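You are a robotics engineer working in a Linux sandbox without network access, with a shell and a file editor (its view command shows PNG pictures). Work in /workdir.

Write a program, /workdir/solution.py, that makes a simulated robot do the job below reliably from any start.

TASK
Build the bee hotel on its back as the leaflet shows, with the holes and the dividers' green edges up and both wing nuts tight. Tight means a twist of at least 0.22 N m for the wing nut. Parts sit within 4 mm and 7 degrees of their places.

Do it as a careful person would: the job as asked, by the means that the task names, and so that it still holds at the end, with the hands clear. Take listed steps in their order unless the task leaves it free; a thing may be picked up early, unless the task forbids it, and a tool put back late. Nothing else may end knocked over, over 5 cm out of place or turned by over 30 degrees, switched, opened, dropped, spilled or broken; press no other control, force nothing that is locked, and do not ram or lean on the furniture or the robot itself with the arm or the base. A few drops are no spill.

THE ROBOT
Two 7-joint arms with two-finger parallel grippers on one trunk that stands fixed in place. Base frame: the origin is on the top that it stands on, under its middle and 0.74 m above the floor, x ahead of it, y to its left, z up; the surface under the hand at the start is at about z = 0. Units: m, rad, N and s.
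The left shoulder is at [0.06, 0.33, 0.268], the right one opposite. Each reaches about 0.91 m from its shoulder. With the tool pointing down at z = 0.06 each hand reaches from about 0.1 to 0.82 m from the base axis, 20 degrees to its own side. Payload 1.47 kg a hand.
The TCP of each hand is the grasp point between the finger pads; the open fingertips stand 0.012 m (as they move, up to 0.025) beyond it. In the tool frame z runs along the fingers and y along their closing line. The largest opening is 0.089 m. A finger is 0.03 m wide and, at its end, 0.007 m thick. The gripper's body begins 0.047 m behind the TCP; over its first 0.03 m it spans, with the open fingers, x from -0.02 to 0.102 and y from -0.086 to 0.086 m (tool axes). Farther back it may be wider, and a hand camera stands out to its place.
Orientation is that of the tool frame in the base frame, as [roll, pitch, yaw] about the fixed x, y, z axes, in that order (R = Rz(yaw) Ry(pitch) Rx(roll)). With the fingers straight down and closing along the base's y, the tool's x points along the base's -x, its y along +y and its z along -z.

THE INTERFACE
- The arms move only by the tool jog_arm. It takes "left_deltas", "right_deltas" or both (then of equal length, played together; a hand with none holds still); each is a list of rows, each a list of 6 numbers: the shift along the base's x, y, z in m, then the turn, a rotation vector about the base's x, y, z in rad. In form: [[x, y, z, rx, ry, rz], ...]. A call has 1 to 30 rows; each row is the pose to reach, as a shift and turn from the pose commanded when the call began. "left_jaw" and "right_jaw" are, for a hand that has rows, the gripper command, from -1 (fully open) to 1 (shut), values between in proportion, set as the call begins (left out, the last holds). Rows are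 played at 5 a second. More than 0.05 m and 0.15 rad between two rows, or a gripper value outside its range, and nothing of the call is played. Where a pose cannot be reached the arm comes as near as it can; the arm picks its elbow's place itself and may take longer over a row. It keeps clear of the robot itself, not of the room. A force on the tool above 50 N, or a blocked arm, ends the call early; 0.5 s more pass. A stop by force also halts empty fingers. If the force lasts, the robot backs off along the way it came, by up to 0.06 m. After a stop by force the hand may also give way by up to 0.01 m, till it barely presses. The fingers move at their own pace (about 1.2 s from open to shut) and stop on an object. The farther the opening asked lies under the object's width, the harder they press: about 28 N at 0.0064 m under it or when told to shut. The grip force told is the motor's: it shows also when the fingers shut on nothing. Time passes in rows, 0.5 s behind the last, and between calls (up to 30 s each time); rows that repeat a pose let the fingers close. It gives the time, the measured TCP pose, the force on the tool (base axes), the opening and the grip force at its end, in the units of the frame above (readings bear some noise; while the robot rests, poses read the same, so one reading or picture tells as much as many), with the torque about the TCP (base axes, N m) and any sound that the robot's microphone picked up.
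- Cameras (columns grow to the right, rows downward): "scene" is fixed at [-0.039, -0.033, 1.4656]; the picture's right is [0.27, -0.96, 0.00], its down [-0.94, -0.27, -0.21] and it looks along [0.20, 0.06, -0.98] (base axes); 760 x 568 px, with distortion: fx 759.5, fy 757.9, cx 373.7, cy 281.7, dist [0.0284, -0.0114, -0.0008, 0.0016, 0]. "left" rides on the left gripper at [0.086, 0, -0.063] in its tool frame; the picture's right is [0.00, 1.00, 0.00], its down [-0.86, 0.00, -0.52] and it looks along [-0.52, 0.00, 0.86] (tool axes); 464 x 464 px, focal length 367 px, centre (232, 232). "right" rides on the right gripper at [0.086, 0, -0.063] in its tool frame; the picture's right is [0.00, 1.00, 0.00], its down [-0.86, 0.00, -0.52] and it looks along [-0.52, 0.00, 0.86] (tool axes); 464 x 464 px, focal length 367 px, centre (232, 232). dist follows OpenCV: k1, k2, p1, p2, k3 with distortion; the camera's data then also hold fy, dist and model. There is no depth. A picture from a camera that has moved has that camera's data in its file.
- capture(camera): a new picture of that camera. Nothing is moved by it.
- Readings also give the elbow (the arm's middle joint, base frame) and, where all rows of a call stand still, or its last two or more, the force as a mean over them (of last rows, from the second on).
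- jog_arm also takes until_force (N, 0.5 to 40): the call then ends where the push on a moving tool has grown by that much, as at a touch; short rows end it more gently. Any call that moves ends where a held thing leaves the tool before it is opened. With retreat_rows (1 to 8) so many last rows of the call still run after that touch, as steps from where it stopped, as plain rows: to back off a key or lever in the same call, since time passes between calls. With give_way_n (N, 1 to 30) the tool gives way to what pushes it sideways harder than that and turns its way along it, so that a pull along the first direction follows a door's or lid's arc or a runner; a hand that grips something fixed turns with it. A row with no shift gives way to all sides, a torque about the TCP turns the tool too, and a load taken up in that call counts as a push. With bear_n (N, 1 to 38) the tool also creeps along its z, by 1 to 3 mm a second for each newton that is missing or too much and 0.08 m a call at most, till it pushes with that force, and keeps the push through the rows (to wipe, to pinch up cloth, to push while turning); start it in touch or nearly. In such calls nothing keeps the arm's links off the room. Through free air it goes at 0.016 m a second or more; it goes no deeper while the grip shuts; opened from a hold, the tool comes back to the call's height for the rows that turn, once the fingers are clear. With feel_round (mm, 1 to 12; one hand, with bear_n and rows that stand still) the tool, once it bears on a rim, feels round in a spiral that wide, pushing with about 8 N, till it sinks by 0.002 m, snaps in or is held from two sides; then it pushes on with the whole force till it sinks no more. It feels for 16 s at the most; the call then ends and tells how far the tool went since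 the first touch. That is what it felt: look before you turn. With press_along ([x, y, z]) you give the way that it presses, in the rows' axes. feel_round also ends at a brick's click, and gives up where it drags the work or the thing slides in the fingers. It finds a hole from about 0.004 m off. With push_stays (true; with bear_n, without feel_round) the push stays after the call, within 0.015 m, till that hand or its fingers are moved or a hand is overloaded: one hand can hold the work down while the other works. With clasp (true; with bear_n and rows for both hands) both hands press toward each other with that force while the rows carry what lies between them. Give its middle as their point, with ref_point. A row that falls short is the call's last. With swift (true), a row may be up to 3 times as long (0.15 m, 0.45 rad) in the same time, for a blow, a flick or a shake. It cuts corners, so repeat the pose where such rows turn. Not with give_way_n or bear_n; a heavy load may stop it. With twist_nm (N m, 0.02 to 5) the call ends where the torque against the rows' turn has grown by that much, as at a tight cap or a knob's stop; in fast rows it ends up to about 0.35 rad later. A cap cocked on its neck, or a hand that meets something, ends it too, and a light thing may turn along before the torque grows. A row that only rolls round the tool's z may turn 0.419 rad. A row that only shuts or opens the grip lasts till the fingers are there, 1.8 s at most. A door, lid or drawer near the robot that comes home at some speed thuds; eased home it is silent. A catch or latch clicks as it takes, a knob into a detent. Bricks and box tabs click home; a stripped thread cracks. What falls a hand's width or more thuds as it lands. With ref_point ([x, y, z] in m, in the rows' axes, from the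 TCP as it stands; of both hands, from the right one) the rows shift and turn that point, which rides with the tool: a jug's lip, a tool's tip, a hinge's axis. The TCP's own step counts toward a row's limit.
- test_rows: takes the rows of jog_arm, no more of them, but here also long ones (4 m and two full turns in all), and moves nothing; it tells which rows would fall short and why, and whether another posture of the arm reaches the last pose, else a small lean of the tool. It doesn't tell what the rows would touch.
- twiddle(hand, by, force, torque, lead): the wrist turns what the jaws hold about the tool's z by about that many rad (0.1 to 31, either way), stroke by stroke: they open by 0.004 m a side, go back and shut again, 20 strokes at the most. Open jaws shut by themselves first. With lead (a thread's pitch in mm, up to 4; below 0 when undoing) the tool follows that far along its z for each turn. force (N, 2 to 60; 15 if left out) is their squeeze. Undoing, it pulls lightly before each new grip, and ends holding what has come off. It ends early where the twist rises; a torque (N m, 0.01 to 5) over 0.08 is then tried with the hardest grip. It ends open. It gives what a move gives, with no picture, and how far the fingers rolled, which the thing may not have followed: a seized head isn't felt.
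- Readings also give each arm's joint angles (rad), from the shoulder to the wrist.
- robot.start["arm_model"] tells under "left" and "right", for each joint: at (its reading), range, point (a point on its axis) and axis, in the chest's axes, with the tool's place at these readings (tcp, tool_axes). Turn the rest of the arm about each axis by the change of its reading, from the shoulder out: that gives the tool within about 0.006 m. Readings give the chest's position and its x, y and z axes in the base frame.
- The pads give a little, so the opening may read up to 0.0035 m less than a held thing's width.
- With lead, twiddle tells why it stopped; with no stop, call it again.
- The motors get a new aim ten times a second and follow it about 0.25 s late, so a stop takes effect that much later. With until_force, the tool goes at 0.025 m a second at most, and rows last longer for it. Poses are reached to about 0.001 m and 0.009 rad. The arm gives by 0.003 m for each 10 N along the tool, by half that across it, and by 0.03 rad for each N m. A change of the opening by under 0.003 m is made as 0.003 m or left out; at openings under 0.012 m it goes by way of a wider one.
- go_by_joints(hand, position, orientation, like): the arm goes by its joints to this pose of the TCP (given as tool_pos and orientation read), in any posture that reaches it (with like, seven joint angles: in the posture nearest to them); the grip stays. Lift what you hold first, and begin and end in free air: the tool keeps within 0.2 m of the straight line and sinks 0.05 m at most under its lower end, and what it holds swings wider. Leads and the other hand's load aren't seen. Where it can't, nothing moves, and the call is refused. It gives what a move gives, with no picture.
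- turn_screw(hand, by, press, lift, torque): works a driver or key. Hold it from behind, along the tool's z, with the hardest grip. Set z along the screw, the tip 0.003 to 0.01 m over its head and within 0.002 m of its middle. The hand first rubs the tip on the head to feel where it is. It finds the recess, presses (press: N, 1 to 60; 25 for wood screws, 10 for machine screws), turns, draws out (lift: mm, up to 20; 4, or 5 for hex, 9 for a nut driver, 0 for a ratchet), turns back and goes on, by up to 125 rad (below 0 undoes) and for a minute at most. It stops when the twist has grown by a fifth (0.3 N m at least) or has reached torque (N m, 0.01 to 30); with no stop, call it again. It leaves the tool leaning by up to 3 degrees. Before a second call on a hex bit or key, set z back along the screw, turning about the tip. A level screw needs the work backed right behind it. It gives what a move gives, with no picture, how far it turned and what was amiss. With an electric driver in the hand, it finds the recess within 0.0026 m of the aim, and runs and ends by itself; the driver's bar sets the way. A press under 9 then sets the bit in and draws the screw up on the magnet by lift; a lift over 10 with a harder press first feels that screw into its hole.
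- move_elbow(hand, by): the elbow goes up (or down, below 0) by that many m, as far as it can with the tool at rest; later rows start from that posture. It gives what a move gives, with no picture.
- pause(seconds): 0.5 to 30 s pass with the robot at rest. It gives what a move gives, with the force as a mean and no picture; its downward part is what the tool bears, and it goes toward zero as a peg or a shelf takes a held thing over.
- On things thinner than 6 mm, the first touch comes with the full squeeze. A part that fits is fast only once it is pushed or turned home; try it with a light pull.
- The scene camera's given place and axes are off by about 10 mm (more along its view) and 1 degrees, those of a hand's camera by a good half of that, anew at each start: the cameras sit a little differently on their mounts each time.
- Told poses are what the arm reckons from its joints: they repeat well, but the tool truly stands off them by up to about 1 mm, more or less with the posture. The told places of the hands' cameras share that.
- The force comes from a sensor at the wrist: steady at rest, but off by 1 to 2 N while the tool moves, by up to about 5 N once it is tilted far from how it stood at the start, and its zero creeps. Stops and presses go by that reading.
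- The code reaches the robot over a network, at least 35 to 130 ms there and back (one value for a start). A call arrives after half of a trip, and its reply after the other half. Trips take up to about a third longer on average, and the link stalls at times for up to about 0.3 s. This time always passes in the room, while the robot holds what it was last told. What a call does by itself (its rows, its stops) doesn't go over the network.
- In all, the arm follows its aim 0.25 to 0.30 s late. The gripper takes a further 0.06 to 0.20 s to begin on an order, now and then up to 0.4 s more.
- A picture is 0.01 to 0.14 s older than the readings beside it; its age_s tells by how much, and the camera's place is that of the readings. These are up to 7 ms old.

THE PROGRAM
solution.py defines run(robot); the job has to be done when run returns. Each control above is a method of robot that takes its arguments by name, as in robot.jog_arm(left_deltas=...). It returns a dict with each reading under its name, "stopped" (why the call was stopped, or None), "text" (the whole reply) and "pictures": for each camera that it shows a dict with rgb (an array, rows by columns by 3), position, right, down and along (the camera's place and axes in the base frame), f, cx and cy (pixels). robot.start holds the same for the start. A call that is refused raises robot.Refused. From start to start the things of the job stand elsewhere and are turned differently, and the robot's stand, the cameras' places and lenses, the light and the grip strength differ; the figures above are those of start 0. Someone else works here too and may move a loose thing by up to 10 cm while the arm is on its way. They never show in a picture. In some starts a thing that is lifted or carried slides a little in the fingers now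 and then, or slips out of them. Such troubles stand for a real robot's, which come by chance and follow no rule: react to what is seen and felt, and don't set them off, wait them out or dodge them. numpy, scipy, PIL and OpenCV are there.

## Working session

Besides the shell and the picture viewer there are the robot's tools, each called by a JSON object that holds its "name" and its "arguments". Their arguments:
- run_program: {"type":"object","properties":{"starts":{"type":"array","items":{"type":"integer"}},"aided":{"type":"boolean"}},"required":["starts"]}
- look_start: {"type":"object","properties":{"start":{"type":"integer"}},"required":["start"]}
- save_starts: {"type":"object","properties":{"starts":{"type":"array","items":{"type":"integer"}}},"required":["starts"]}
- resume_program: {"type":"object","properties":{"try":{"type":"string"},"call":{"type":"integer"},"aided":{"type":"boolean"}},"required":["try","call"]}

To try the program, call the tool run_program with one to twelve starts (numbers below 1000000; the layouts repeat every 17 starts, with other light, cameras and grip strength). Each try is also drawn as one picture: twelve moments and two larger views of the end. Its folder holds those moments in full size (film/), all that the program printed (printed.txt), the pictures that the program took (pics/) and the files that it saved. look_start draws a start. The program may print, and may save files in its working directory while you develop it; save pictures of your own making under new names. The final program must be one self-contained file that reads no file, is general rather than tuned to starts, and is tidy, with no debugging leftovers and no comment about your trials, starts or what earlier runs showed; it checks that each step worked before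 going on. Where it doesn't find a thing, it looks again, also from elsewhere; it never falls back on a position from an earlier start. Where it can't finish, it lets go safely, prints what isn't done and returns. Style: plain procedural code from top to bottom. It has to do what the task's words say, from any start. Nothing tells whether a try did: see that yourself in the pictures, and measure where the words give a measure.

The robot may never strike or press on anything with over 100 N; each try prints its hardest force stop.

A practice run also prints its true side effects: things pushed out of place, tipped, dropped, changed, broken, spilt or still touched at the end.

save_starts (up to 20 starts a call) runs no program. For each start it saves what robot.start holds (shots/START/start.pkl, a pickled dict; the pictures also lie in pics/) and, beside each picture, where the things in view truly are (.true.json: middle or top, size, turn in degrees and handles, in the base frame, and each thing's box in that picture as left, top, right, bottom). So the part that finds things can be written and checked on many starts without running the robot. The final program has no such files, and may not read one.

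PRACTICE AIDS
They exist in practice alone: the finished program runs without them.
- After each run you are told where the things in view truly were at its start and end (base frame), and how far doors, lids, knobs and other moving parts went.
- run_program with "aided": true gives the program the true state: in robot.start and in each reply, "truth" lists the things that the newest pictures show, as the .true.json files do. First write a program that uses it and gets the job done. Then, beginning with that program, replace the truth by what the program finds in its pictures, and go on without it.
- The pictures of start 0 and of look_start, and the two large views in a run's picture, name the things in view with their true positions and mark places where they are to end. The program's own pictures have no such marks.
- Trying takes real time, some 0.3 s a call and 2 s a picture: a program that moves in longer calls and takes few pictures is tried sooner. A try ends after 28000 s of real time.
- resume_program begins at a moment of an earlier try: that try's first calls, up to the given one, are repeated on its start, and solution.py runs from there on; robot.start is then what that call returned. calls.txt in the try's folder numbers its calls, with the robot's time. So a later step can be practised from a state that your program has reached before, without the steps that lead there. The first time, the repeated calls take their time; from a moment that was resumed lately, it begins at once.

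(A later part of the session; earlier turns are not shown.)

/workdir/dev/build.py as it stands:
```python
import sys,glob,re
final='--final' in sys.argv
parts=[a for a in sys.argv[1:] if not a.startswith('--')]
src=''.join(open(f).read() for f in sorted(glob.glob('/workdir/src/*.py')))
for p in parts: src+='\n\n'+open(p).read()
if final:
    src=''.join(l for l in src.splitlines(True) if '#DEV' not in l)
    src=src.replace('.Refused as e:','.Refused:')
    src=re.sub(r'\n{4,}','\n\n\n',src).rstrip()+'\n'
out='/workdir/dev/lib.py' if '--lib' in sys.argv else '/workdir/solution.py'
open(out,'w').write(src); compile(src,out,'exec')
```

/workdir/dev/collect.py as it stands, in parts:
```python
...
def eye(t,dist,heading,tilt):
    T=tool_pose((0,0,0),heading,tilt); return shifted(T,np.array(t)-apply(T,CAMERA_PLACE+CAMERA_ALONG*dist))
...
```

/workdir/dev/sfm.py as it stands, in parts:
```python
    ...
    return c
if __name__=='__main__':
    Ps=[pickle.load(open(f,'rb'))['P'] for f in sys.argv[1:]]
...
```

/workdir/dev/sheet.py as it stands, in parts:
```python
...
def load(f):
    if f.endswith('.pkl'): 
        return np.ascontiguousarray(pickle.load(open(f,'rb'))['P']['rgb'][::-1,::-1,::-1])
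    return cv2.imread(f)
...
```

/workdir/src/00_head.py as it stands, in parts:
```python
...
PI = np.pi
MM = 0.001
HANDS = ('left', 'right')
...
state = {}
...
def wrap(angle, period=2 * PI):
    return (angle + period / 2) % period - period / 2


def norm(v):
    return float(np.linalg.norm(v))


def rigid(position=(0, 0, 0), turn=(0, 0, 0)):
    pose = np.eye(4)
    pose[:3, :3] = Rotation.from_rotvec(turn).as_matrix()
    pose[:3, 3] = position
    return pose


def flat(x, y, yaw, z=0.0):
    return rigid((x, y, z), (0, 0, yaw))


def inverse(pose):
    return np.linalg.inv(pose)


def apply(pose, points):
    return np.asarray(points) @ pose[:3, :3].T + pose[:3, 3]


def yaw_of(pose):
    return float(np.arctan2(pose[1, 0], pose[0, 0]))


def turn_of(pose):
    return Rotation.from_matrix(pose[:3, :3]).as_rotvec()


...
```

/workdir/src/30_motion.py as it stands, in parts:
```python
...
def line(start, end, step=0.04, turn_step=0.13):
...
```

{"name": "run_program", "arguments": {"starts": [1,2,3,4,5,6,7,8], "aided": true}}

```text
start 1: the program ran to its end; ended at 97 s after 94 calls; force stops 0; side effects: none; picture: runs/007_start1/film.png
truly, at the start (base frame, m): hotel case middle [0.353, 0.007, 0.053], turned -101.0 degrees; long divider middle [0.268, 0.3, 0.039], turned -90.0 degrees; short divider middle [0.192, 0.3, 0.039], turned -90.0 degrees; short divider middle [0.23, 0.3, 0.039], turned -90.0 degrees; drilled block middle [0.294, -0.214, 0.033], turned 20.0 degrees; drilled block middle [0.171, 0.084, 0.033], turned 130.0 degrees; drilled log middle [0.173, -0.223, 0.033], turned 126.0 degrees; drilled log middle [0.193, -0.377, 0.033], turned -101.0 degrees; cane bundle middle [0.412, -0.383, 0.033], turned 145.0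 degrees; cane bundle middle [0.374, -0.248, 0.033], turned -110.0 degrees; mesh guard middle [0.497, 0.399, 0.01], turned -63.0 degrees; wing nut middle [0.076, 0.191, 0.008], turned -145.0 degrees; wing nut middle [0.164, 0.018, 0.008], turned -158.0 degrees; leaflet middle [0.593, 0.01, 0.133], turned -92.0 degrees
truly, at the end (base frame, m): hotel case middle [0.353, 0.007, 0.053], turned -101.0 degrees; long divider middle [0.268, 0.3, 0.039], turned -90.0 degrees; short divider middle [0.192, 0.3, 0.039], turned -90.0 degrees; short divider middle [0.23, 0.3, 0.039], turned -90.0 degrees; drilled block middle [0.294, -0.214, 0.033], turned 20.0 degrees; drilled block middle [0.171, 0.084, 0.033], turned 130.0 degrees; drilled log middle [0.173, -0.223, 0.033], turned 126.0 degrees; drilled log middle [0.193, -0.377, 0.033], turned -101.0 degrees; cane bundle middle [0.412, -0.383, 0.033], turned 145.0 degrees; cane bundle middle [0.374, -0.248, 0.033], turned -110.0 degrees; mesh guard middle [0.497, 0.399, 0.01], turned -63.0 degrees; wing nut middle [0.076, 0.191, 0.008], turned -145.0 degrees; wing nut middle [0.164, 0.018, 0.008], turned -158.0 degrees

start 2: the program ran to its end; ended at 104 s after 94 calls; force stops 0; side effects: none; picture: runs/007_start2/film.png
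truly, at the start (base frame, m): hotel case middle [0.361, -0.081, 0.053], turned -92.0 degrees; long divider middle [0.318, 0.15, 0.039], turned -90.0 degrees; short divider middle [0.242, 0.15, 0.039], turned -90.0 degrees; short divider middle [0.28, 0.15, 0.039], turned -90.0 degrees; drilled block middle [0.389, -0.519, 0.033], turned -117.0 degrees; drilled block middle [0.14, -0.427, 0.033], turned -59.0 degrees; drilled log middle [0.157, -0.05, 0.033], turned 64.0 degrees; drilled log middle [0.408, -0.37, 0.033], turned -149.0 degrees; cane bundle middle [0.2, -0.212, 0.033], turned 39.0 degrees; cane bundle middle [0.386, -0.263, 0.033], turned -154.0 degrees; mesh guard middle [0.434, 0.265, 0.01], turned -87.0 degrees; wing nut middle [0.268, -0.251, 0.008], turned -88.0 degrees; wing nut middle [0.268, -0.346, 0.008], turned -96.0 degrees; leaflet middle [0.646, -0.059, 0.133], turned -89.0 degrees
truly, at the end (base frame, m): hotel case middle [0.361, -0.081, 0.053], turned -92.0 degrees; long divider middle [0.318, 0.15, 0.039], turned -90.0 degrees; short divider middle [0.242, 0.15, 0.039], turned -90.0 degrees; short divider middle [0.28, 0.15, 0.039], turned -90.0 degrees; drilled block middle [0.389, -0.519, 0.033], turned -117.0 degrees; drilled block middle [0.14, -0.427, 0.033], turned -59.0 degrees; drilled log middle [0.157, -0.05, 0.033], turned 64.0 degrees; drilled log middle [0.408, -0.37, 0.033], turned -149.0 degrees; cane bundle middle [0.2, -0.212, 0.033], turned 39.0 degrees; cane bundle middle [0.386, -0.263, 0.033], turned -154.0 degrees; mesh guard middle [0.434, 0.265, 0.01], turned -87.0 degrees; wing nut middle [0.268, -0.251, 0.008], turned -88.0 degrees; wing nut middle [0.268, -0.346, 0.008], turned -96.0 degrees

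start 3: the program ran to its end; ended at 98 s after 95 calls; force stops 0; side effects: none; picture: runs/007_start3/film.png
truly, at the start (base frame, m): hotel case middle [0.4, 0.068, 0.053], turned -82.0 degrees; long divider middle [0.318, 0.35, 0.039], turned -90.0 degrees; short divider middle [0.242, 0.35, 0.039], turned -90.0 degrees; short divider middle [0.28, 0.35, 0.039], turned -90.0 degrees; drilled block middle [0.236, 0.206, 0.033], turned 67.0 degrees; drilled block middle [0.135, -0.197, 0.033], turned 11.0 degrees; drilled log middle [0.238, 0.017, 0.033], turned 19.0 degrees; drilled log middle [0.477, -0.185, 0.033], turned -131.0 degrees; cane bundle middle [0.274, -0.23, 0.033], turned -175.0 degrees; cane bundle middle [0.544, -0.325, 0.033], turned -70.0 degrees; mesh guard middle [0.434, 0.517, 0.01], turned 94.0 degrees; wing nut middle [0.382, -0.34, 0.008], turned -129.0 degrees; wing nut middle [0.166, 0.109, 0.008], turned 109.0 degrees; leaflet middle [0.655, 0.2, 0.133], turned -88.0 degrees
truly, at the end (base frame, m): hotel case middle [0.4, 0.068, 0.053], turned -82.0 degrees; long divider middle [0.318, 0.35, 0.039], turned -90.0 degrees; short divider middle [0.242, 0.35, 0.039], turned -90.0 degrees; short divider middle [0.28, 0.35, 0.039], turned -90.0 degrees; drilled block middle [0.236, 0.206, 0.033], turned 67.0 degrees; drilled block middle [0.135, -0.197, 0.033], turned 11.0 degrees; drilled log middle [0.238, 0.017, 0.033], turned 19.0 degrees; drilled log middle [0.477, -0.185, 0.033], turned -131.0 degrees; cane bundle middle [0.274, -0.23, 0.033], turned -175.0 degrees; cane bundle middle [0.544, -0.325, 0.033], turned -70.0 degrees; mesh guard middle [0.434, 0.517, 0.01], turned 94.0 degrees; wing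 nut middle [0.382, -0.34, 0.008], turned -129.0 degrees; wing nut middle [0.166, 0.109, 0.008], turned 109.0 degrees

start 4: the program ran to its end; ended at 104 s after 94 calls; force stops 0; side effects: none; picture: runs/007_start4/film.png
truly, at the start (base frame, m): hotel case middle [0.387, 0.114, 0.053], turned 158.0 degrees; long divider middle [0.318, 0.35, 0.039], turned -90.0 degrees; short divider middle [0.242, 0.35, 0.039], turned -90.0 degrees; short divider middle [0.28, 0.35, 0.039], turned -90.0 degrees; drilled block middle [0.231, -0.113, 0.033], turned 54.0 degrees; drilled block middle [0.457, -0.075, 0.033], turned -140.0 degrees; drilled log middle [0.407, -0.195, 0.033], turned 75.0 degrees; drilled log middle [0.169, -0.295, 0.033], turned -24.0 degrees; cane bundle middle [0.389, -0.369, 0.033], turned -137.0 degrees; cane bundle middle [0.498, -0.281, 0.033], turned 142.0 degrees; mesh guard middle [0.496, 0.403, 0.01], turned -98.0 degrees; wing nut middle [0.258, -0.269, 0.008], turned 48.0 degrees; wing nut middle [0.159, 0.037, 0.008], turned -101.0 degrees; leaflet middle [0.648, 0.051, 0.133], turned -90.0 degrees
truly, at the end (base frame, m): hotel case middle [0.387, 0.114, 0.053], turned 158.0 degrees; long divider middle [0.318, 0.35, 0.039], turned -90.0 degrees; short divider middle [0.242, 0.35, 0.039], turned -90.0 degrees; short divider middle [0.28, 0.35, 0.039], turned -90.0 degrees; drilled block middle [0.231, -0.113, 0.033], turned 54.0 degrees; drilled block middle [0.457, -0.075, 0.033], turned -140.0 degrees; drilled log middle [0.407, -0.195, 0.033], turned 75.0 degrees; drilled log middle [0.169, -0.295, 0.033], turned -24.0 degrees; cane bundle middle [0.389, -0.369, 0.033], turned -137.0 degrees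; cane bundle middle [0.498, -0.281, 0.033], turned 142.0 degrees; mesh guard middle [0.496, 0.403, 0.01], turned -98.0 degrees; wing nut middle [0.258, -0.269, 0.008], turned 48.0 degrees; wing nut middle [0.159, 0.037, 0.008], turned -101.0 degrees

start 5: the program ran to its end; ended at 104 s after 96 calls; force stops 0; side effects: none; picture: runs/007_start5/film.png
truly, at the start (base frame, m): hotel case middle [0.278, 0.126, 0.053], turned -171.0 degrees; long divider middle [0.318, 0.35, 0.039], turned -90.0 degrees; short divider middle [0.242, 0.35, 0.039], turned -90.0 degrees; short divider middle [0.28, 0.35, 0.039], turned -90.0 degrees; drilled block middle [0.317, -0.059, 0.033], turned -163.0 degrees; drilled block middle [0.123, -0.099, 0.033], turned 147.0 degrees; drilled log middle [0.49, 0.11, 0.033], turned 173.0 degrees; drilled log middle [0.316, -0.265, 0.033], turned -174.0 degrees; cane bundle middle [0.437, -0.186, 0.033], turned 48.0 degrees; cane bundle middle [0.469, -0.033, 0.033], turned 85.0 degrees; mesh guard middle [0.56, 0.465, 0.01], turned -148.0 degrees; wing nut middle [0.405, -0.3, 0.008], turned -80.0 degrees; wing nut middle [0.233, -0.361, 0.008], turned 43.0 degrees; leaflet middle [0.671, 0.108, 0.133], turned -92.0 degrees
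truly, at the end (base frame, m): hotel case middle [0.278, 0.126, 0.053], turned -171.0 degrees; long divider middle [0.318, 0.35, 0.039], turned -90.0 degrees; short divider middle [0.242, 0.35, 0.039], turned -90.0 degrees; short divider middle [0.28, 0.35, 0.039], turned -90.0 degrees; drilled block middle [0.317, -0.059, 0.033], turned -163.0 degrees; drilled block middle [0.123, -0.099, 0.033], turned 147.0 degrees; drilled log middle [0.49, 0.11, 0.033], turned 173.0 degrees; drilled log middle [0.316, -0.265, 0.033], turned -174.0 degrees; cane bundle middle [0.437, -0.186, 0.033], turned 48.0 degrees; cane bundle middle [0.469, -0.033, 0.033], turned 85.0 degrees; mesh guard middle [0.56, 0.465, 0.01], turned -148.0 degrees; wing nut middle [0.405, -0.3, 0.008], turned -80.0 degrees; wing nut middle [0.233, -0.361, 0.008], turned 43.0 degrees

start 6: the program ran to its end; ended at 106 s after 96 calls; force stops 0; side effects: none; picture: runs/007_start6/film.png
truly, at the start (base frame, m): hotel case middle [0.22, 0.06, 0.053], turned -13.0 degrees; long divider middle [0.318, 0.35, 0.039], turned -90.0 degrees; short divider middle [0.242, 0.35, 0.039], turned -90.0 degrees; short divider middle [0.28, 0.35, 0.039], turned -90.0 degrees; drilled block middle [0.367, -0.219, 0.033], turned 164.0 degrees; drilled block middle [0.435, -0.058, 0.033], turned 151.0 degrees; drilled log middle [0.252, -0.152, 0.033], turned 151.0 degrees; drilled log middle [0.406, -0.346, 0.033], turned 68.0 degrees; cane bundle middle [0.341, -0.128, 0.033], turned 39.0 degrees; cane bundle middle [0.23, -0.271, 0.033], turned -102.0 degrees; mesh guard middle [0.572, 0.469, 0.01], turned -158.0 degrees; wing nut middle [0.514, -0.225, 0.008], turned -119.0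 degrees; wing nut middle [0.126, -0.122, 0.008], turned -38.0 degrees; leaflet middle [0.656, 0.133, 0.133], turned -91.0 degrees
truly, at the end (base frame, m): hotel case middle [0.22, 0.06, 0.053], turned -13.0 degrees; long divider middle [0.318, 0.35, 0.039], turned -90.0 degrees; short divider middle [0.242, 0.35, 0.039], turned -90.0 degrees; short divider middle [0.28, 0.35, 0.039], turned -90.0 degrees; drilled block middle [0.367, -0.219, 0.033], turned 164.0 degrees; drilled block middle [0.435, -0.058, 0.033], turned 151.0 degrees; drilled log middle [0.252, -0.152, 0.033], turned 151.0 degrees; drilled log middle [0.406, -0.346, 0.033], turned 68.0 degrees; cane bundle middle [0.341, -0.128, 0.033], turned 39.0 degrees; cane bundle middle [0.23, -0.271, 0.033], turned -102.0 degrees; mesh guard middle [0.572, 0.469, 0.01], turned -158.0 degrees; wing nut middle [0.514, -0.225, 0.008], turned -119.0 degrees; wing nut middle [0.126, -0.122, 0.008], turned -38.0 degrees

start 7: the program ran to its end; ended at 99 s after 95 calls; force stops 0; side effects: none; picture: runs/007_start7/film.png
truly, at the start (base frame, m): hotel case middle [0.241, 0.043, 0.053], turned 115.0 degrees; long divider middle [0.318, 0.3, 0.039], turned -90.0 degrees; short divider middle [0.242, 0.3, 0.039], turned -90.0 degrees; short divider middle [0.28, 0.3, 0.039], turned -90.0 degrees; drilled block middle [0.321, -0.368, 0.033], turned -144.0 degrees; drilled block middle [0.411, -0.213, 0.033], turned 118.0 degrees; drilled log middle [0.585, -0.311, 0.033], turned 98.0 degrees; cane bundle middle [0.427, -0.139, 0.033], turned 0.0 degrees; cane bundle middle [0.498, 0.082, 0.033], turned 102.0 degrees; mesh guard middle [0.441, 0.354, 0.01], turned -88.0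 degrees; wing nut middle [0.467, -0.044, 0.008], turned 151.0 degrees; wing nut middle [0.279, -0.277, 0.008], turned 167.0 degrees; leaflet middle [0.655, 0.01, 0.133], turned -93.0 degrees
truly, at the end (base frame, m): hotel case middle [0.241, 0.043, 0.053], turned 115.0 degrees; long divider middle [0.318, 0.3, 0.039], turned -90.0 degrees; short divider middle [0.242, 0.3, 0.039], turned -90.0 degrees; short divider middle [0.28, 0.3, 0.039], turned -90.0 degrees; drilled block middle [0.321, -0.368, 0.033], turned -144.0 degrees; drilled block middle [0.411, -0.213, 0.033], turned 118.0 degrees; drilled log middle [0.168, -0.27, 0.033], turned -2.0 degrees; cane bundle middle [0.427, -0.139, 0.033], turned 0.0 degrees; cane bundle middle [0.498, 0.082, 0.033], turned 102.0 degrees; mesh guard middle [0.441, 0.354, 0.01], turned -88.0 degrees; wing nut middle [0.467, -0.044, 0.008], turned 151.0 degrees; wing nut middle [0.279, -0.277, 0.008], turned 167.0 degrees

start 8: the program ran to its end; ended at 96 s after 93 calls; force stops 0; side effects: none; picture: runs/007_start8/film.png
truly, at the start (base frame, m): hotel case middle [0.331, 0.152, 0.053], turned -72.0 degrees; long divider middle [0.268, 0.4, 0.039], turned -90.0 degrees; short divider middle [0.192, 0.4, 0.039], turned -90.0 degrees; short divider middle [0.23, 0.4, 0.039], turned -90.0 degrees; drilled block middle [0.35, -0.297, 0.033], turned 173.0 degrees; drilled block middle [0.161, 0.115, 0.033], turned -77.0 degrees; drilled log middle [0.373, -0.128, 0.033], turned 3.0 degrees; drilled log middle [0.405, -0.049, 0.033], turned 105.0 degrees; cane bundle middle [0.263, -0.17, 0.033], turned -80.0 degrees; cane bundle middle [0.187, -0.162, 0.033], turned -120.0 degrees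; mesh guard middle [0.506, 0.516, 0.01], turned -163.0 degrees; wing nut middle [0.111, 0.18, 0.008], turned 88.0 degrees; wing nut middle [0.091, 0.104, 0.008], turned 135.0 degrees; leaflet middle [0.589, 0.084, 0.133], turned -85.0 degrees
truly, at the end (base frame, m): hotel case middle [0.331, 0.152, 0.053], turned -72.0 degrees; long divider middle [0.268, 0.4, 0.039], turned -90.0 degrees; short divider middle [0.192, 0.4, 0.039], turned -90.0 degrees; short divider middle [0.23, 0.4, 0.039], turned -90.0 degrees; drilled block middle [0.35, -0.297, 0.033], turned 173.0 degrees; drilled block middle [0.161, 0.115, 0.033], turned -77.0 degrees; drilled log middle [0.373, -0.128, 0.033], turned 3.0 degrees; drilled log middle [0.405, -0.049, 0.033], turned 105.0 degrees; cane bundle middle [0.263, -0.17, 0.033], turned -80.0 degrees; cane bundle middle [0.187, -0.162, 0.033], turned -120.0 degrees; mesh guard middle [0.506, 0.516, 0.01], turned -163.0 degrees; wing nut middle [0.111, 0.18, 0.008], turned 88.0 degrees; wing nut middle [0.091, 0.104, 0.008], turned 135.0 degrees
```

```bash
cd /workdir; cat > src/10_shapes.py <<'E'
# ---------------------------------------------------------------- the parts' shapes (given in mm)

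def prism(outline, bottom, top):
    """A convex upright solid as planes; inside, every plane gives a value below zero."""
    outline = np.array(outline, float) * MM
    along = np.roll(outline, -1, 0) - outline
    normals = np.c_[along[:, 1], -along[:, 0]] / np.linalg.norm(along, axis=1)[:, None]
    normals *= np.sign(np.sum(normals * (outline - outline.mean(0)), 1))[:, None]
    sides = np.c_[normals, np.zeros(len(normals)), -np.sum(normals * outline, 1)]
    return np.vstack([sides, [0, 0, 1, -top * MM], [0, 0, -1, bottom * MM]])


def rectangle(x0, x1, y0, y1):
    return [(x0, y0), (x1, y0), (x1, y1), (x0, y1)]


def circle(x, y, r, count=16):
    return [(x + r * np.cos(a), y + r * np.sin(a)) for a in np.arange(count) * 2 * PI / count]


def box(x0, x1, y0, y1, z0, z1):
    return prism(rectangle(x0, x1, y0, y1), z0, z1)


def loop(outline, z):
    return [((*a, z), (*b, z)) for a, b in zip(outline, outline[1:] + outline[:1])]


def uprights(outline, z0, z1):
    return [((*a, z0), (*a, z1)) for a in outline]


def make_shape(solids, lines, spacing=3.0):
    """Solids that hide things, and points with tangents along the edges that show in a picture."""
    points, tangents = [], []
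    for a, b in np.array(lines, float):
        count = max(1, int(norm(b - a) / spacing))
        points.append(a + np.outer((np.arange(count) + 0.5) / count, b - a))
        tangents.append(np.tile((b - a) / norm(b - a), (count, 1)))
    return {'solids': solids, 'points': np.vstack(points) * MM, 'tangents': np.vstack(tangents)}


def placed(solids, pose):
    return [planes @ inverse(pose) for planes in solids]


def fingertip(width):
    """How far the fingers reach beyond the TCP; they swing on links as they shut."""
    return -0.0298 + np.sqrt(0.055 ** 2 - (width / 2 - 0.009) ** 2)


def finger_solids(width):
    half, tip = width / 2 / MM, fingertip(width) / MM
    return [box(-17.5, 17.5, s * (half - 1.0), s * (half + thick), tip - 90, end)
            for s in (1, -1) for thick, end in ((11, tip + 1.5), (34, tip - 22))]


E
cat > src/20_vision.py <<'E'
# ---------------------------------------------------------------- pictures

def make_view(picture, hand, tool, width):
    left, _, right = np.linalg.svd(np.array([picture['right'], picture['down'], picture['along']]).T)
    told = rigid(picture['position'])
    told[:3, :3] = left @ right
    image = cv2.GaussianBlur(picture['rgb'].astype(np.float32), (0, 0), 0.6)
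    return {'image': image, 'hand': hand, 'tool': tool, 'width': width, 'told': told,
            'focal': picture['f'], 'centre': np.array([picture['cx'], picture['cy']]) - 0.5}


def camera_of(view):
    return view['told'] @ state['mount'][view['hand']]


def project(view, points, camera=None):
    seen = apply(inverse(camera_of(view) if camera is None else camera), points)
    return view['centre'] + view['focal'] * seen[..., :2] / np.maximum(seen[..., 2:], 0.005)


def pixel_rays(view, pixels):
    camera = camera_of(view)
    pixels = (np.asarray(pixels, float) - view['centre']) / view['focal']
    return camera[:3, 3], np.concatenate([pixels, np.ones_like(pixels[..., :1])], -1) @ camera[:3, :3].T


def on_level(view, pixels, z):
    origin, rays = pixel_rays(view, pixels)
    return origin + rays * (z - origin[2]) / np.minimum(rays[..., 2:], -0.02)


def sample(image, pixels):
    pixels = np.asarray(pixels, np.float32)
    return cv2.remap(image, pixels[..., 0], pixels[..., 1], cv2.INTER_LINEAR, borderMode=cv2.BORDER_REPLICATE)


def hidden(origin, points, solids):
    """Which points lie behind one of the solids, as seen from the origin."""
    result = np.zeros(len(points), bool)
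    for planes in solids:
        height = planes[:, :3] @ origin + planes[:, 3] + 0.2 * MM
        slope = (points - origin) @ planes[:, :3].T
        share = -height / np.where(np.abs(slope) < 1e-12, 1e-12, slope)
        enter = np.max(np.where(slope <= -1e-12, share, 0), 1)
        leave = np.min(np.where(slope > -1e-12, share, 1), 1)
        result |= enter < leave
    return result


def in_sight(view, points, solids=(), border=3):
    pixels = project(view, points)
    size = np.array(view['image'].shape[1::-1])
    fingers = placed(finger_solids(view['width']), view['tool'])
    inside = np.all((pixels > border) & (pixels < size - 1 - border), 1)
    return inside & ~hidden(camera_of(view)[:3, 3], points, fingers + list(solids))


# ---------------------------------------------------------------- fitting shapes to edges

def edge_profiles(view, shape, pose, span, blockers):
    """Edge strength across each visible edge of the shape, in half pixels up to span to both sides."""
    points = apply(pose, shape['points'])
    keep = in_sight(view, points, placed(shape['solids'], pose) + list(blockers))
    pixels = project(view, points)
    along = project(view, apply(pose, shape['points'] + shape['tangents'] * MM)) - pixels
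    length = np.linalg.norm(along, axis=1)
    keep &= length > 0.3 * np.median(length)
    if keep.sum() < 4:
        return None
    pixels, along = pixels[keep], along[keep] / length[keep, None]
    across = along[:, ::-1] * [1, -1]
    offsets = np.arange(-2 * span - 2, 2 * span + 3) / 2
    grid = pixels[:, None] + across[:, None] * offsets[None, :, None]
    colours = sum(sample(view['image'], grid + along[:, None] * s) for s in (-1, 0, 1)) / 3
    strength = np.linalg.norm(colours[:, 2:] - colours[:, :-2], axis=2)
    return {'view': view, 'index': np.flatnonzero(keep), 'points': shape['points'][keep], 'pixels': pixels,
            'across': across, 'offsets': offsets[1:-1], 'strength': strength}


def pick_edges(profile, span):
    """Take the strong edge nearest to where each point is expected."""
    strength, offsets = profile['strength'], profile['offsets'][1:-1]
    before, here, after = strength[:, :-2], strength[:, 1:-1], strength[:, 2:]
    merit = np.where((here >= before) & (here > after), here, 0) * np.exp(-(offsets / span) ** 2)
    rows, best = np.arange(len(here)), merit.argmax(1)
    before, here, after = before[rows, best], here[rows, best], after[rows, best]
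    profile['miss'] = offsets[best] + 0.25 * (after - before) / np.maximum(2 * here - before - after, 1e-6)
    profile['weight'] = np.clip((here - 3) / 15, 0, 1) * (merit[rows, best] > 0)
    profile['target'] = np.sum(profile['pixels'] * profile['across'], 1) + profile['miss']
    return profile


def edge_misses(profile, pose, camera=None):
    pixels = project(profile['view'], apply(pose, profile['points']), camera)
    return np.sum(pixels * profile['across'], 1) - profile['target']


def robust_step(misses, weights, scales, softness):
    """One robust least-squares solution; scales hold each unknown near zero."""
    count = len(scales)
    start = misses(np.zeros(count))
    slopes = np.stack([(misses(step * 1e-5) - start) / 1e-5 for step in np.eye(count)], 1)
    change = np.zeros(count)
    for _ in range(8):
        weight = weights / (1 + ((start + slopes @ change) / softness) ** 2) ** 2
        normal = slopes.T @ (slopes * weight[:, None]) + np.diag(1 / np.asarray(scales) ** 2)
        change = -np.linalg.solve(normal, slopes.T @ (weight * start))
    return change


def nudged(pose, axes, amounts):
    """The pose shifted along (0 to 2) and turned about (3 to 5) its own axes."""
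    change = np.zeros(6)
    change[list(axes)] = amounts
    return pose @ rigid(change[:3], change[3:])


def search_pose(views, shape, pose, ranges, blockers=()):
    """Try a grid of small changes, given as {axis: (reach, step)}, and keep the best match."""
    axes = list(ranges)
    steps = [np.arange(-round(reach / step), round(reach / step) + 1) * step for reach, step in ranges.values()]
    grid = np.stack(np.meshgrid(*steps), -1).reshape(-1, len(axes))
    score = np.zeros(len(grid))
    for view in views:
        profile = edge_profiles(view, shape, pose, 40, blockers)
        if profile is None:
            continue
        profile['target'] = np.sum(profile['pixels'] * profile['across'], 1)
        slopes = np.stack([edge_misses(profile, nudged(pose, [a], 1e-5)) / 1e-5 for a in axes])
        merit = np.tanh(np.maximum(profile['strength'] - 3, 0) / 25).astype(np.float32)
        merit = cv2.GaussianBlur(merit, (9, 1), 1.5) - 0.7 * cv2.blur(merit, (21, 1))
        columns = np.clip(np.rint(2 * grid @ slopes).astype(int) + merit.shape[1] // 2, 0, merit.shape[1] - 1)
        score += merit[np.arange(len(merit)), columns].sum(1)
    score -= 1e-3 * np.sum((grid / [reach for reach, _ in ranges.values()]) ** 2, 1)
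    return nudged(pose, axes, grid[score.argmax()])


def fit_pose(views, shape, pose, axes, blockers=(), spans=(3, 2, 2)):
    """Refine the pose along the given axes. Also returns the share of points that lie on an edge."""
    share = 0.0
    for span in spans:
        profiles = [edge_profiles(view, shape, pose, span, blockers) for view in views]
        profiles = [pick_edges(p, span) for p in profiles if p is not None]
        if not profiles:
            return pose, 0.0
        weights = np.concatenate([p['weight'] for p in profiles])

        def misses(change):
            return np.concatenate([edge_misses(p, nudged(pose, axes, change)) for p in profiles])

        change = robust_step(misses, weights, [0.004 if a < 3 else 0.08 for a in axes], span * 0.7)
        share = float(np.sum(weights * (np.abs(misses(change)) < 1.0)) / max(len(weights), 20))
        pose = nudged(pose, axes, change)
    return pose, share


E
cat > dev/dims.py <<'E'
# parametrised shapes for fitting the dimensions
from lib import *
import glob,pickle
def loadv(f):
    d=pickle.load(open(f,'rb')); v=make_view(d['P'],d['hand'],d['tool'],d['width']); v['truth']=d.get('truth'); v['file']=f; v['rgb']=d['P']['rgb']; return v
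def truth(views,name):
    out=[]
    for v in views:
        for t in v['truth'] or []:
            if t['name']==name and not any(norm(np.subtract(k['centre'],t['centre']))<0.02 for k in out): out.append(t)
    return out
def case_truth(views):
    t=truth(views,'hotel case')[0]
    return flat(*t['centre'][:2],np.radians(t['yaw']))@rigid((0,-0.031,0))
CD=dict(X=93,Y=65,H=74,x=81,y=53,h=73.5,g=3.75,gp=28,sx=104,sz=105,sr=3.3,pz=80,py=14,px=115,hy=85,hr=8.6,gz=70,rz=86,ro=127,ri=118.5,rs=0.54,rx=107,fz=8)
def case_shape(d):
    X,Y,H,x,y,h,g,gp=[d[k] for k in 'X Y H x y h g gp'.split()]
    lines=loop(rectangle(-X,X,-Y,Y),H)+loop([(X,Y-8),(X,-Y),(-X,-Y),(-X,Y-8)],0)[:3]+uprights([(X,-Y),(-X,-Y)],3,H-3)
    lines+=loop(circle(0,d['hy'],d['hr'],20),d['gz'])
    solids=[box(-X,X,y,Y,0,H),box(-X,X,-Y,-y,0,H),prism([(-X,Y),(X,Y),(0,Y+X*d['rs'])],0,d['gz'])]
    for s in (1,-1):
        solids+=[box(s*x,s*X,-Y,Y,0,H),box(s*X,s*d['px'],-d['py'],d['py'],0,d['pz']),prism(circle(s*d['sx'],0,d['sr'],8),0,d['sz'])]
        post=rectangle(s*X,s*d['px'],-d['py'],d['py'])
        lines+=loop(post,d['pz'])+uprights(post[1:3],3,d['pz']-3)+loop(circle(s*d['sx'],0,d['sr'],10),d['sz'])
        for a,b in ((-x+4,-gp-6),(-gp+6,gp-6),(gp+6,x-4)): lines.append(((a,s*y,h),(b,s*y,h)))
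        for a,b in ((-y+4,-6),(6,y-4)): lines.append(((s*x,a,h),(s*x,b,h)))
        lines+=uprights([(s*x,g),(s*x,-g)]+[(u*gp+w*g,s*y) for u in(1,-1) for w in (1,-1)],20,68)
        k=d['rs']; t=(d['ro']-d['ri'])/(1+k*k)
        tip=(s*d['rx'],d['ri']-k*d['rx']); out=(tip[0]+s*t*k,tip[1]+t)
        roof=[(0,d['ro']),out,tip,(0,d['ri'])]
        solids.append(prism(roof,0,d['rz']))
        lines+=loop(roof,d['rz'])[:3]+loop(roof,0)[:2]+uprights(roof[1:3],3,80)
        lines.append(((s*5,d['ri']-k*5,d['gz']),(s*85,d['ri']-k*85,d['gz'])))
    return solids,lines
def fixed_shape(fn,d,d0,spacing=3.0):
    solids,lines=fn(d); l0=np.array(fn(d0)[1],float); P=[];T=[]
    for (a,b),(a0,b0) in zip(np.array(lines,float),l0):
        n=max(1,int(norm(b0-a0)/spacing)); P.append(a+np.outer((np.arange(n)+.5)/n,b-a)); T.append(np.tile((b-a)/norm(b-a),(n,1)))
    return dict(solids=solids,points=np.vstack(P)*MM,tangents=np.vstack(T))
def draw(view,items,sc=2,blockers=()):
    im=cv2.resize(np.ascontiguousarray(view['rgb'][:,:,::-1]),None,fx=sc,fy=sc,interpolation=cv2.INTER_CUBIC)
    for shape,pose in items:
        pts=apply(pose,shape['points']); k=in_sight(view,pts,placed(shape['solids'],pose)+list(blockers))
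        for u in project(view,pts[k]): cv2.circle(im,tuple(np.round(((u+.5)*sc-.5)*16).astype(int)),14,(255,0,255),-1,cv2.LINE_AA,4)
    return im
def calibrate(views,shape,pose):
    hand=views[0]['hand']; state['mount'][hand]=np.eye(4)
    poses=[]
    for v in views:
        p=search_pose([v],shape,pose,{0:(.014,.001),1:(.014,.001),2:(0.006,0.003),5:(.03,.015)})
        p,q=fit_pose([v],shape,p,range(6),spans=(4,3,2)); poses.append(p)
    profs=[pick_edges(edge_profiles(v,shape,p,2,()),2) for v,p in zip(views,poses)]
    for soft in (15,5,2,1.5):
        if soft<5: profs=[pick_edges(edge_profiles(v,shape,pose,2,()),2) for v in views]
        def misses(c): return np.concatenate([edge_misses(p,nudged(pose,(0,1,5),c[6:]),nudged(camera_of(p['view']),range(6),c[:6])) for p in profs])
        c=robust_step(misses,np.concatenate([p['weight'] for p in profs]),[.01]*3+[.02]*3+[.02,.02,.1],soft)
        state['mount'][hand]=nudged(state['mount'][hand],range(6),c[:6]); pose=nudged(pose,(0,1,5),c[6:])
    return pose
state['mount']={h:np.eye(4) for h in HANDS}
if __name__=='__main__':
    d=dict(CD); keys=[k for k in d if k not in('fz','X')]
    sets=[[loadv(f) for f in sorted(glob.glob(r+f'/v*_{h}_calib.pkl'))] for r in sorted(glob.glob('../runs/00[67]_*')) for h in HANDS]
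    for it in range(3):
        shape=fixed_shape(case_shape,d,CD); allp=[]; mounts={}
        for vs in sets:
            p0=case_truth(vs); pose=calibrate(vs,shape,p0); M=state['mount'][vs[0]['hand']]
            per=[fit_pose([v],shape,pose,range(6)) for v in vs]
            per3=[fit_pose([v],shape,pose,(0,1,5))[0] for v in vs]
            mounts[(vs[0]['file'].split('/')[2],vs[0]['hand'])]=(M,pose)
            if it==2: print(vs[0]['file'][8:18],vs[0]['hand'][0],np.round((inverse(p0)@pose)[:2,3]*1e3,1),round(np.degrees(wrap(yaw_of(pose)-yaw_of(p0))),1),np.round(M[:3,3]*1e3,1),np.round(turn_of(M)*1e3),'q',np.round([q for _,q in per],2),'scatter',np.round(np.std([p[:2,3] for p in per3],0)*1e3,2))
            for v,(p,q) in zip(vs,per):
                pr=pick_edges(edge_profiles(v,shape,p,2,()),2); allp.append((pr,p,camera_of(v)))
        def misses(c):
            s=fixed_shape(case_shape,{**d,**{k:d[k]+x for k,x in zip(keys,c)}},CD)
            return np.concatenate([edge_misses({**pr,'points':s['points'][pr['index']]},p,cam) for pr,p,cam in allp])
        c=robust_step(misses,np.concatenate([a[0]['weight'] for a in allp]),[3]*len(keys),1.5)
        d.update({k:d[k]+x for k,x in zip(keys,c)}); print({k:round(float(x),2) for k,x in d.items()})
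    pickle.dump((d,mounts),open('casedims.pkl','wb'))
    cv2.imwrite('../tmp/a.png',np.hstack([draw(v,[(shape,pose)]) for v in (vs[0],vs[3])]))
E
python3 dev/build.py --lib; cd dev; time python3 dims.py
```

```text
{'X': 93.0, 'Y': 64.89, 'H': 74.21, 'x': 81.23, 'y': 53.19, 'h': 73.6, 'g': 4.08, 'gp': 27.86, 'sx': 104.07, 'sz': 104.41, 'sr': 3.24, 'pz': 80.13, 'py': 13.96, 'px': 115.11, 'hy': 86.35, 'hr': 8.56, 'gz': 69.22, 'rz': 84.38, 'ro': 127.86, 'ri': 118.62, 'rs': 0.55, 'rx': 106.66, 'fz': 8.0}
{'X': 93.0, 'Y': 64.86, 'H': 74.46, 'x': 81.3, 'y': 53.25, 'h': 73.75, 'g': 4.13, 'gp': 27.84, 'sx': 104.21, 'sz': 104.47, 'sr': 3.26, 'pz': 80.29, 'py': 13.95, 'px': 115.19, 'hy': 87.49, 'hr': 8.5, 'gz': 70.14, 'rz': 82.96, 'ro': 128.24, 'ri': 118.14, 'rs': 0.56, 'rx': 106.32, 'fz': 8.0}
006_start0 l [-0.6  0.6] -0.4 [-4.3 -7.   0.5] [ 8. -2.  3.] q [0.82 0.88 0.81 0.9  0.88] scatter [0.07 0.12]
006_start0 r [-0.4 -1. ] 0.1 [-1.7  1.5 -6.5] [-2.  8. -2.] q [0.89 0.93 0.88 0.9  0.86] scatter [0.13 0.26]
007_start1 l [ 0.9 -0.5] -0.2 [-0.4  9.5  2.9] [ -1. -11.  17.] q [0.88 0.94 0.88 0.95 0.91] scatter [0.05 0.07]
007_start1 r [ 0.2 -0.7] 0.4 [ 2.9 -2.3 -1.9] [ 5. 11. -6.] q [0.92 0.91 0.91 0.91 0.86] scatter [0.16 0.25]
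007_start2 l [-0.1 -1.7] -0.5 [-4.1  5.  -0.4] [ 7. -4.  5.] q [0.83 0.87 0.83 0.89 0.9 ] scatter [0.08 0.08]
007_start2 r [-0.5 -0.5] -0.4 [-3.3 -0.3 -1.1] [ 5. -1. -7.] q [0.86 0.87 0.87 0.89 0.86] scatter [0.1  0.09]
007_start3 l [ 0.1 -1.1] 0.3 [-0.7 -5.1 -1. ] [ 3.  6. -8.] q [0.85 0.84 0.85 0.92 0.88] scatter [0.11 0.05]
007_start3 r [-0.6 -1.2] 0.2 [-2.1 -2.2 -5.2] [ 3. -5.  3.] q [0.84 0.85 0.83 0.86 0.81] scatter [0.1  0.06]
007_start4 l [-0.9  0.2] -0.1 [0.4 2.  1.7] [ 16. -11.  -3.] q [0.82 0.91 0.83 0.93 0.84] scatter [0.33 0.21]
007_start4 r [-1.3  0.7] -0.1 [-0.9  2.3  2.2] [-7. -4.  3.] q [0.91 0.92 0.86 0.89 0.85] scatter [0.08 0.04]
007_start5 l [-1.2  0.7] 0.2 [-1.3 -0.  -9.1] [ -4.  -3. -13.] q [0.86 0.9  0.84 0.89 0.88] scatter [0.25 0.21]
007_start5 r [0.4 0.4] -0.2 [ 0.8 -1.9  2.1] [ 2.  1. 10.] q [0.83 0.94 0.87 0.91 0.85] scatter [0.16 0.11]
007_start6 l [-0.7 -1.3] -0.3 [-0.8 -1.6 -1.2] [-7. -6.  2.] q [0.78 0.83 0.77 0.86 0.87] scatter [0.16 0.15]
007_start6 r [-1.5 -0.1] -0.3 [-1.6 -3.1  0.8] [ 20.  -2. -10.] q [0.86 0.88 0.86 0.86 0.84] scatter [0.12 0.23]
007_start7 l [ 1.7 -0.8] 0.8 [-8.4  4.5 14.1] [  0.  -7. -11.] q [0.83 0.88 0.76 0.89 0.81] scatter [0.09 0.08]
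007_start7 r [ 0.8 -0.6] 0.8 [-1.6 -2.9  3.7] [-3.  7. -7.] q [0.8  0.89 0.84 0.88 0.83] scatter [0.12 0.18]
007_start8 l [-0.2  1.1] -0.1 [-8.8  2.2 -9. ] [-13.   4.   9.] q [0.73 0.88 0.83 0.87 0.84] scatter [0.11 0.12]
007_start8 r [ 0.6 -0.2] -0.4 [-1.5  1.2  6.2] [-0.  3.  8.] q [0.87 0.91 0.86 0.88 0.83] scatter [0.09 0.14]
{'X': 93.0, 'Y': 64.84, 'H': 74.7, 'x': 81.34, 'y': 53.28, 'h': 73.9, 'g': 4.14, 'gp': 27.85, 'sx': 104.34, 'sz': 104.54, 'sr': 3.28, 'pz': 80.45, 'py': 13.96, 'px': 115.25, 'hy': 88.07, 'hr': 8.81, 'gz': 70.78, 'rz': 82.53, 'ro': 128.32, 'ri': 117.84, 'rs': 0.56, 'rx': 106.21, 'fz': 8.0}
real	1m5.856s
user	1m26.204s
sys	0m12.349s
```

View /workdir/tmp/a.png

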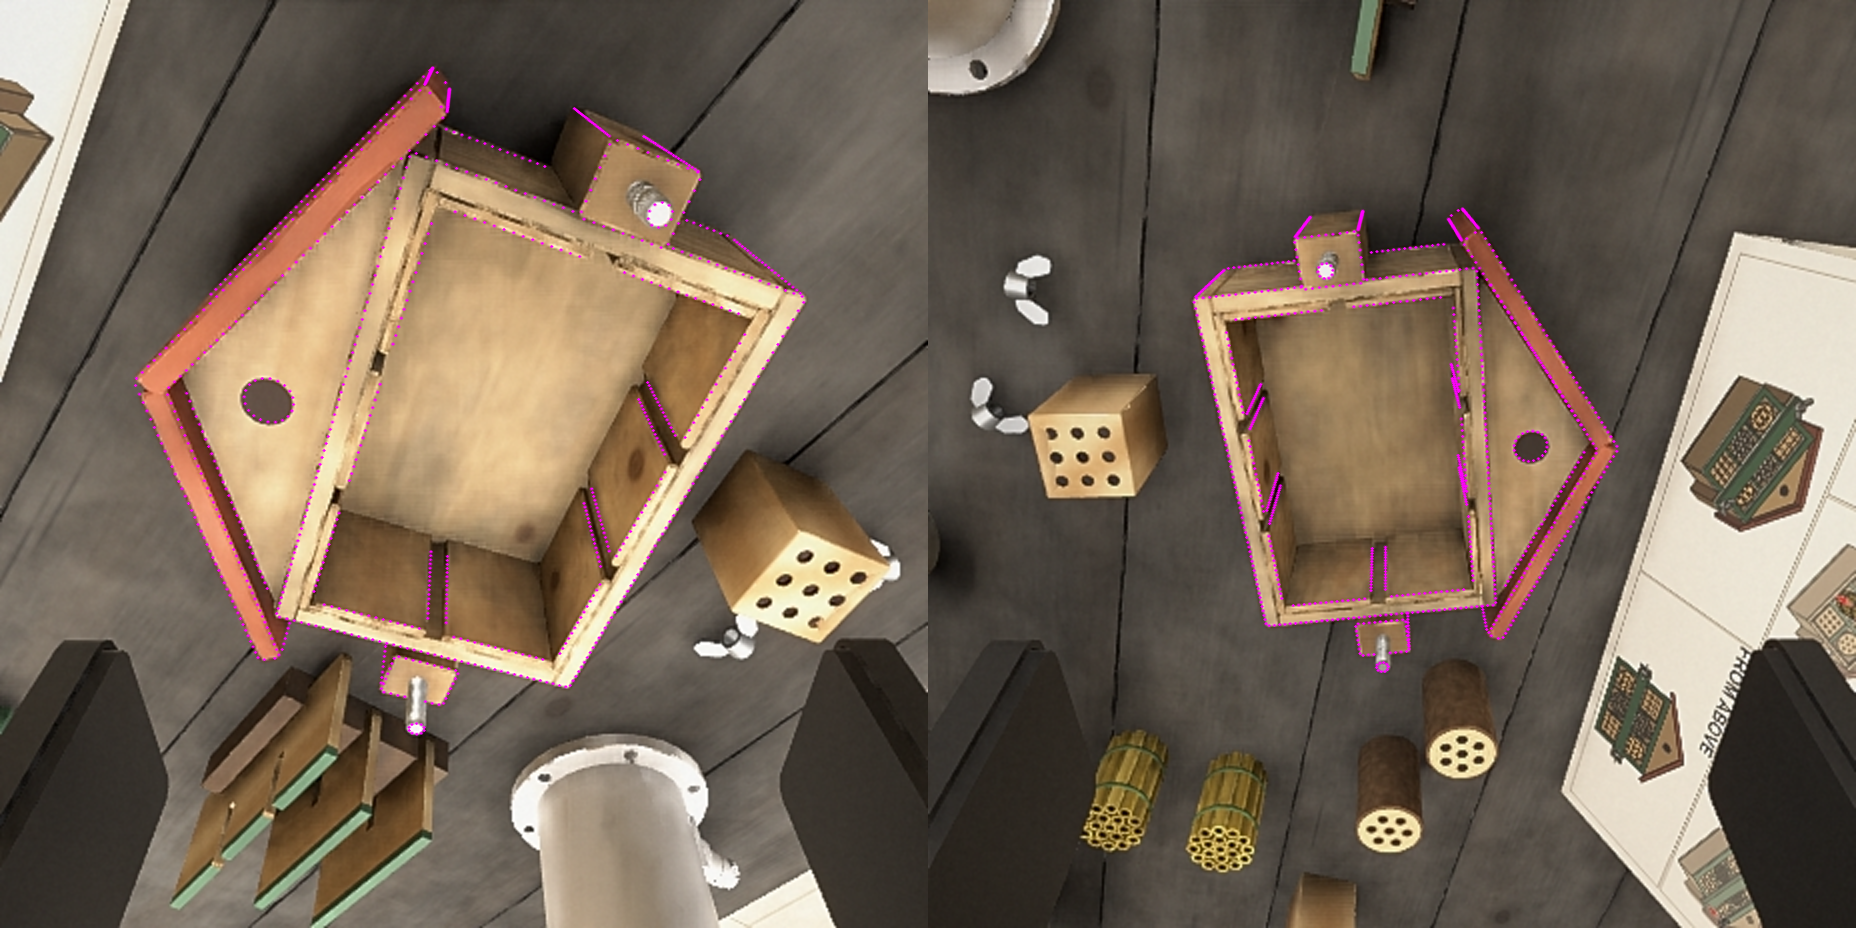

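```bash
cd /workdir/dev; cat > dims2.py <<'E'
from dims import *
d,mounts=pickle.load(open('casedims.pkl','rb')); d.update(hr=9,gz=71,rz=82,hy=88.2); keys=[k for k in d if k not in('fz',)]
sets={(r.split('/')[2],h):[loadv(f) for f in sorted(glob.glob(r+f'/v*_{h}_calib.pkl'))] for r in sorted(glob.glob('../runs/00[67]_*')) for h in HANDS}
for it in range(5):
    shape=fixed_shape(case_shape,d,CD); K=len(keys); N=K+9*len(sets); A=np.zeros((N,N)); b=np.zeros(N)
    dsh=[fixed_shape(case_shape,{**d,k:d[k]+1e-3},CD)['points'] for k in keys]
    for i,(key,vs) in enumerate(sets.items()):
        M,pose=mounts[key]; state['mount'][key[1]]=M
        for v in vs:
            p=pick_edges(edge_profiles(v,shape,pose,2,()),2); r=edge_misses(p,pose)
            J=[(edge_misses({**p,'points':s[p['index']]},pose)-r)/1e-3 for s in dsh]
            J+=[(edge_misses(p,nudged(pose,(0,1,5),c[6:]),nudged(camera_of(v),range(6),c[:6]))-r)/1e-5 for c in np.eye(9)*1e-5]
            J=np.array(J).T; w=p['weight']/(1+(r/1.5)**2)**2; ix=np.r_[0:K,K+9*i:K+9*i+9]
            A[np.ix_(ix,ix)]+=J.T@(J*w[:,None]); b[ix]+=J.T@(w*r)
    c=-np.linalg.solve(A+np.eye(N)*1e-2,b)
    d.update({k:d[k]+x for k,x in zip(keys,c)})
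    for i,key in enumerate(sets):
        M,pose=mounts[key]; x=c[K+9*i:K+9*i+9]; mounts[key]=(nudged(M,range(6),x[:6]),nudged(pose,(0,1,5),x[6:]))
print({k:round(float(x),2) for k,x in d.items()})
pickle.dump((d,mounts),open('casedims2.pkl','wb'))
# finger close-ups, redrawn as an ideal camera would see them
out=[]
for key in list(sets)[2:14:2]:
    state['mount'][key[1]]=mounts[key][0]; v=sets[key][2]
    xs=np.arange(30,-30,-0.2)*MM; zs=np.arange(-35,25,0.2)*MM
    X=np.stack(np.broadcast_arrays(xs[None,:],v['width']/2,zs[:,None]),-1)
    im=sample(v['rgb'][:,:,::-1].copy(),project(v,apply(v['tool'],X)))
    im=(255*(im/255.)**0.5).astype(np.uint8)
    for x in (15,0,-15): cv2.line(im,((30-x)*5,0),((30-x)*5,300),(0,255,255))
    for z in (0,12): cv2.line(im,(0,(35+z)*5),(300,(35+z)*5),(0,255,255))
    out.append(im)
cv2.imwrite('../tmp/a.png',np.hstack(out))
E
time python3 dims2.py
```

```text
{'X': 92.9, 'Y': 64.63, 'H': 74.49, 'x': 81.09, 'y': 53.03, 'h': 73.81, 'g': 4.15, 'gp': 27.75, 'sx': 104.05, 'sz': 104.33, 'sr': 3.26, 'pz': 80.24, 'py': 13.91, 'px': 114.9, 'hy': 87.46, 'hr': 8.79, 'gz': 70.41, 'rz': 82.09, 'ro': 127.51, 'ri': 117.01, 'rs': 0.56, 'rx': 105.75, 'fz': 8.0}
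real	0m4.019s
user	0m4.004s
sys	0m0.191s
```

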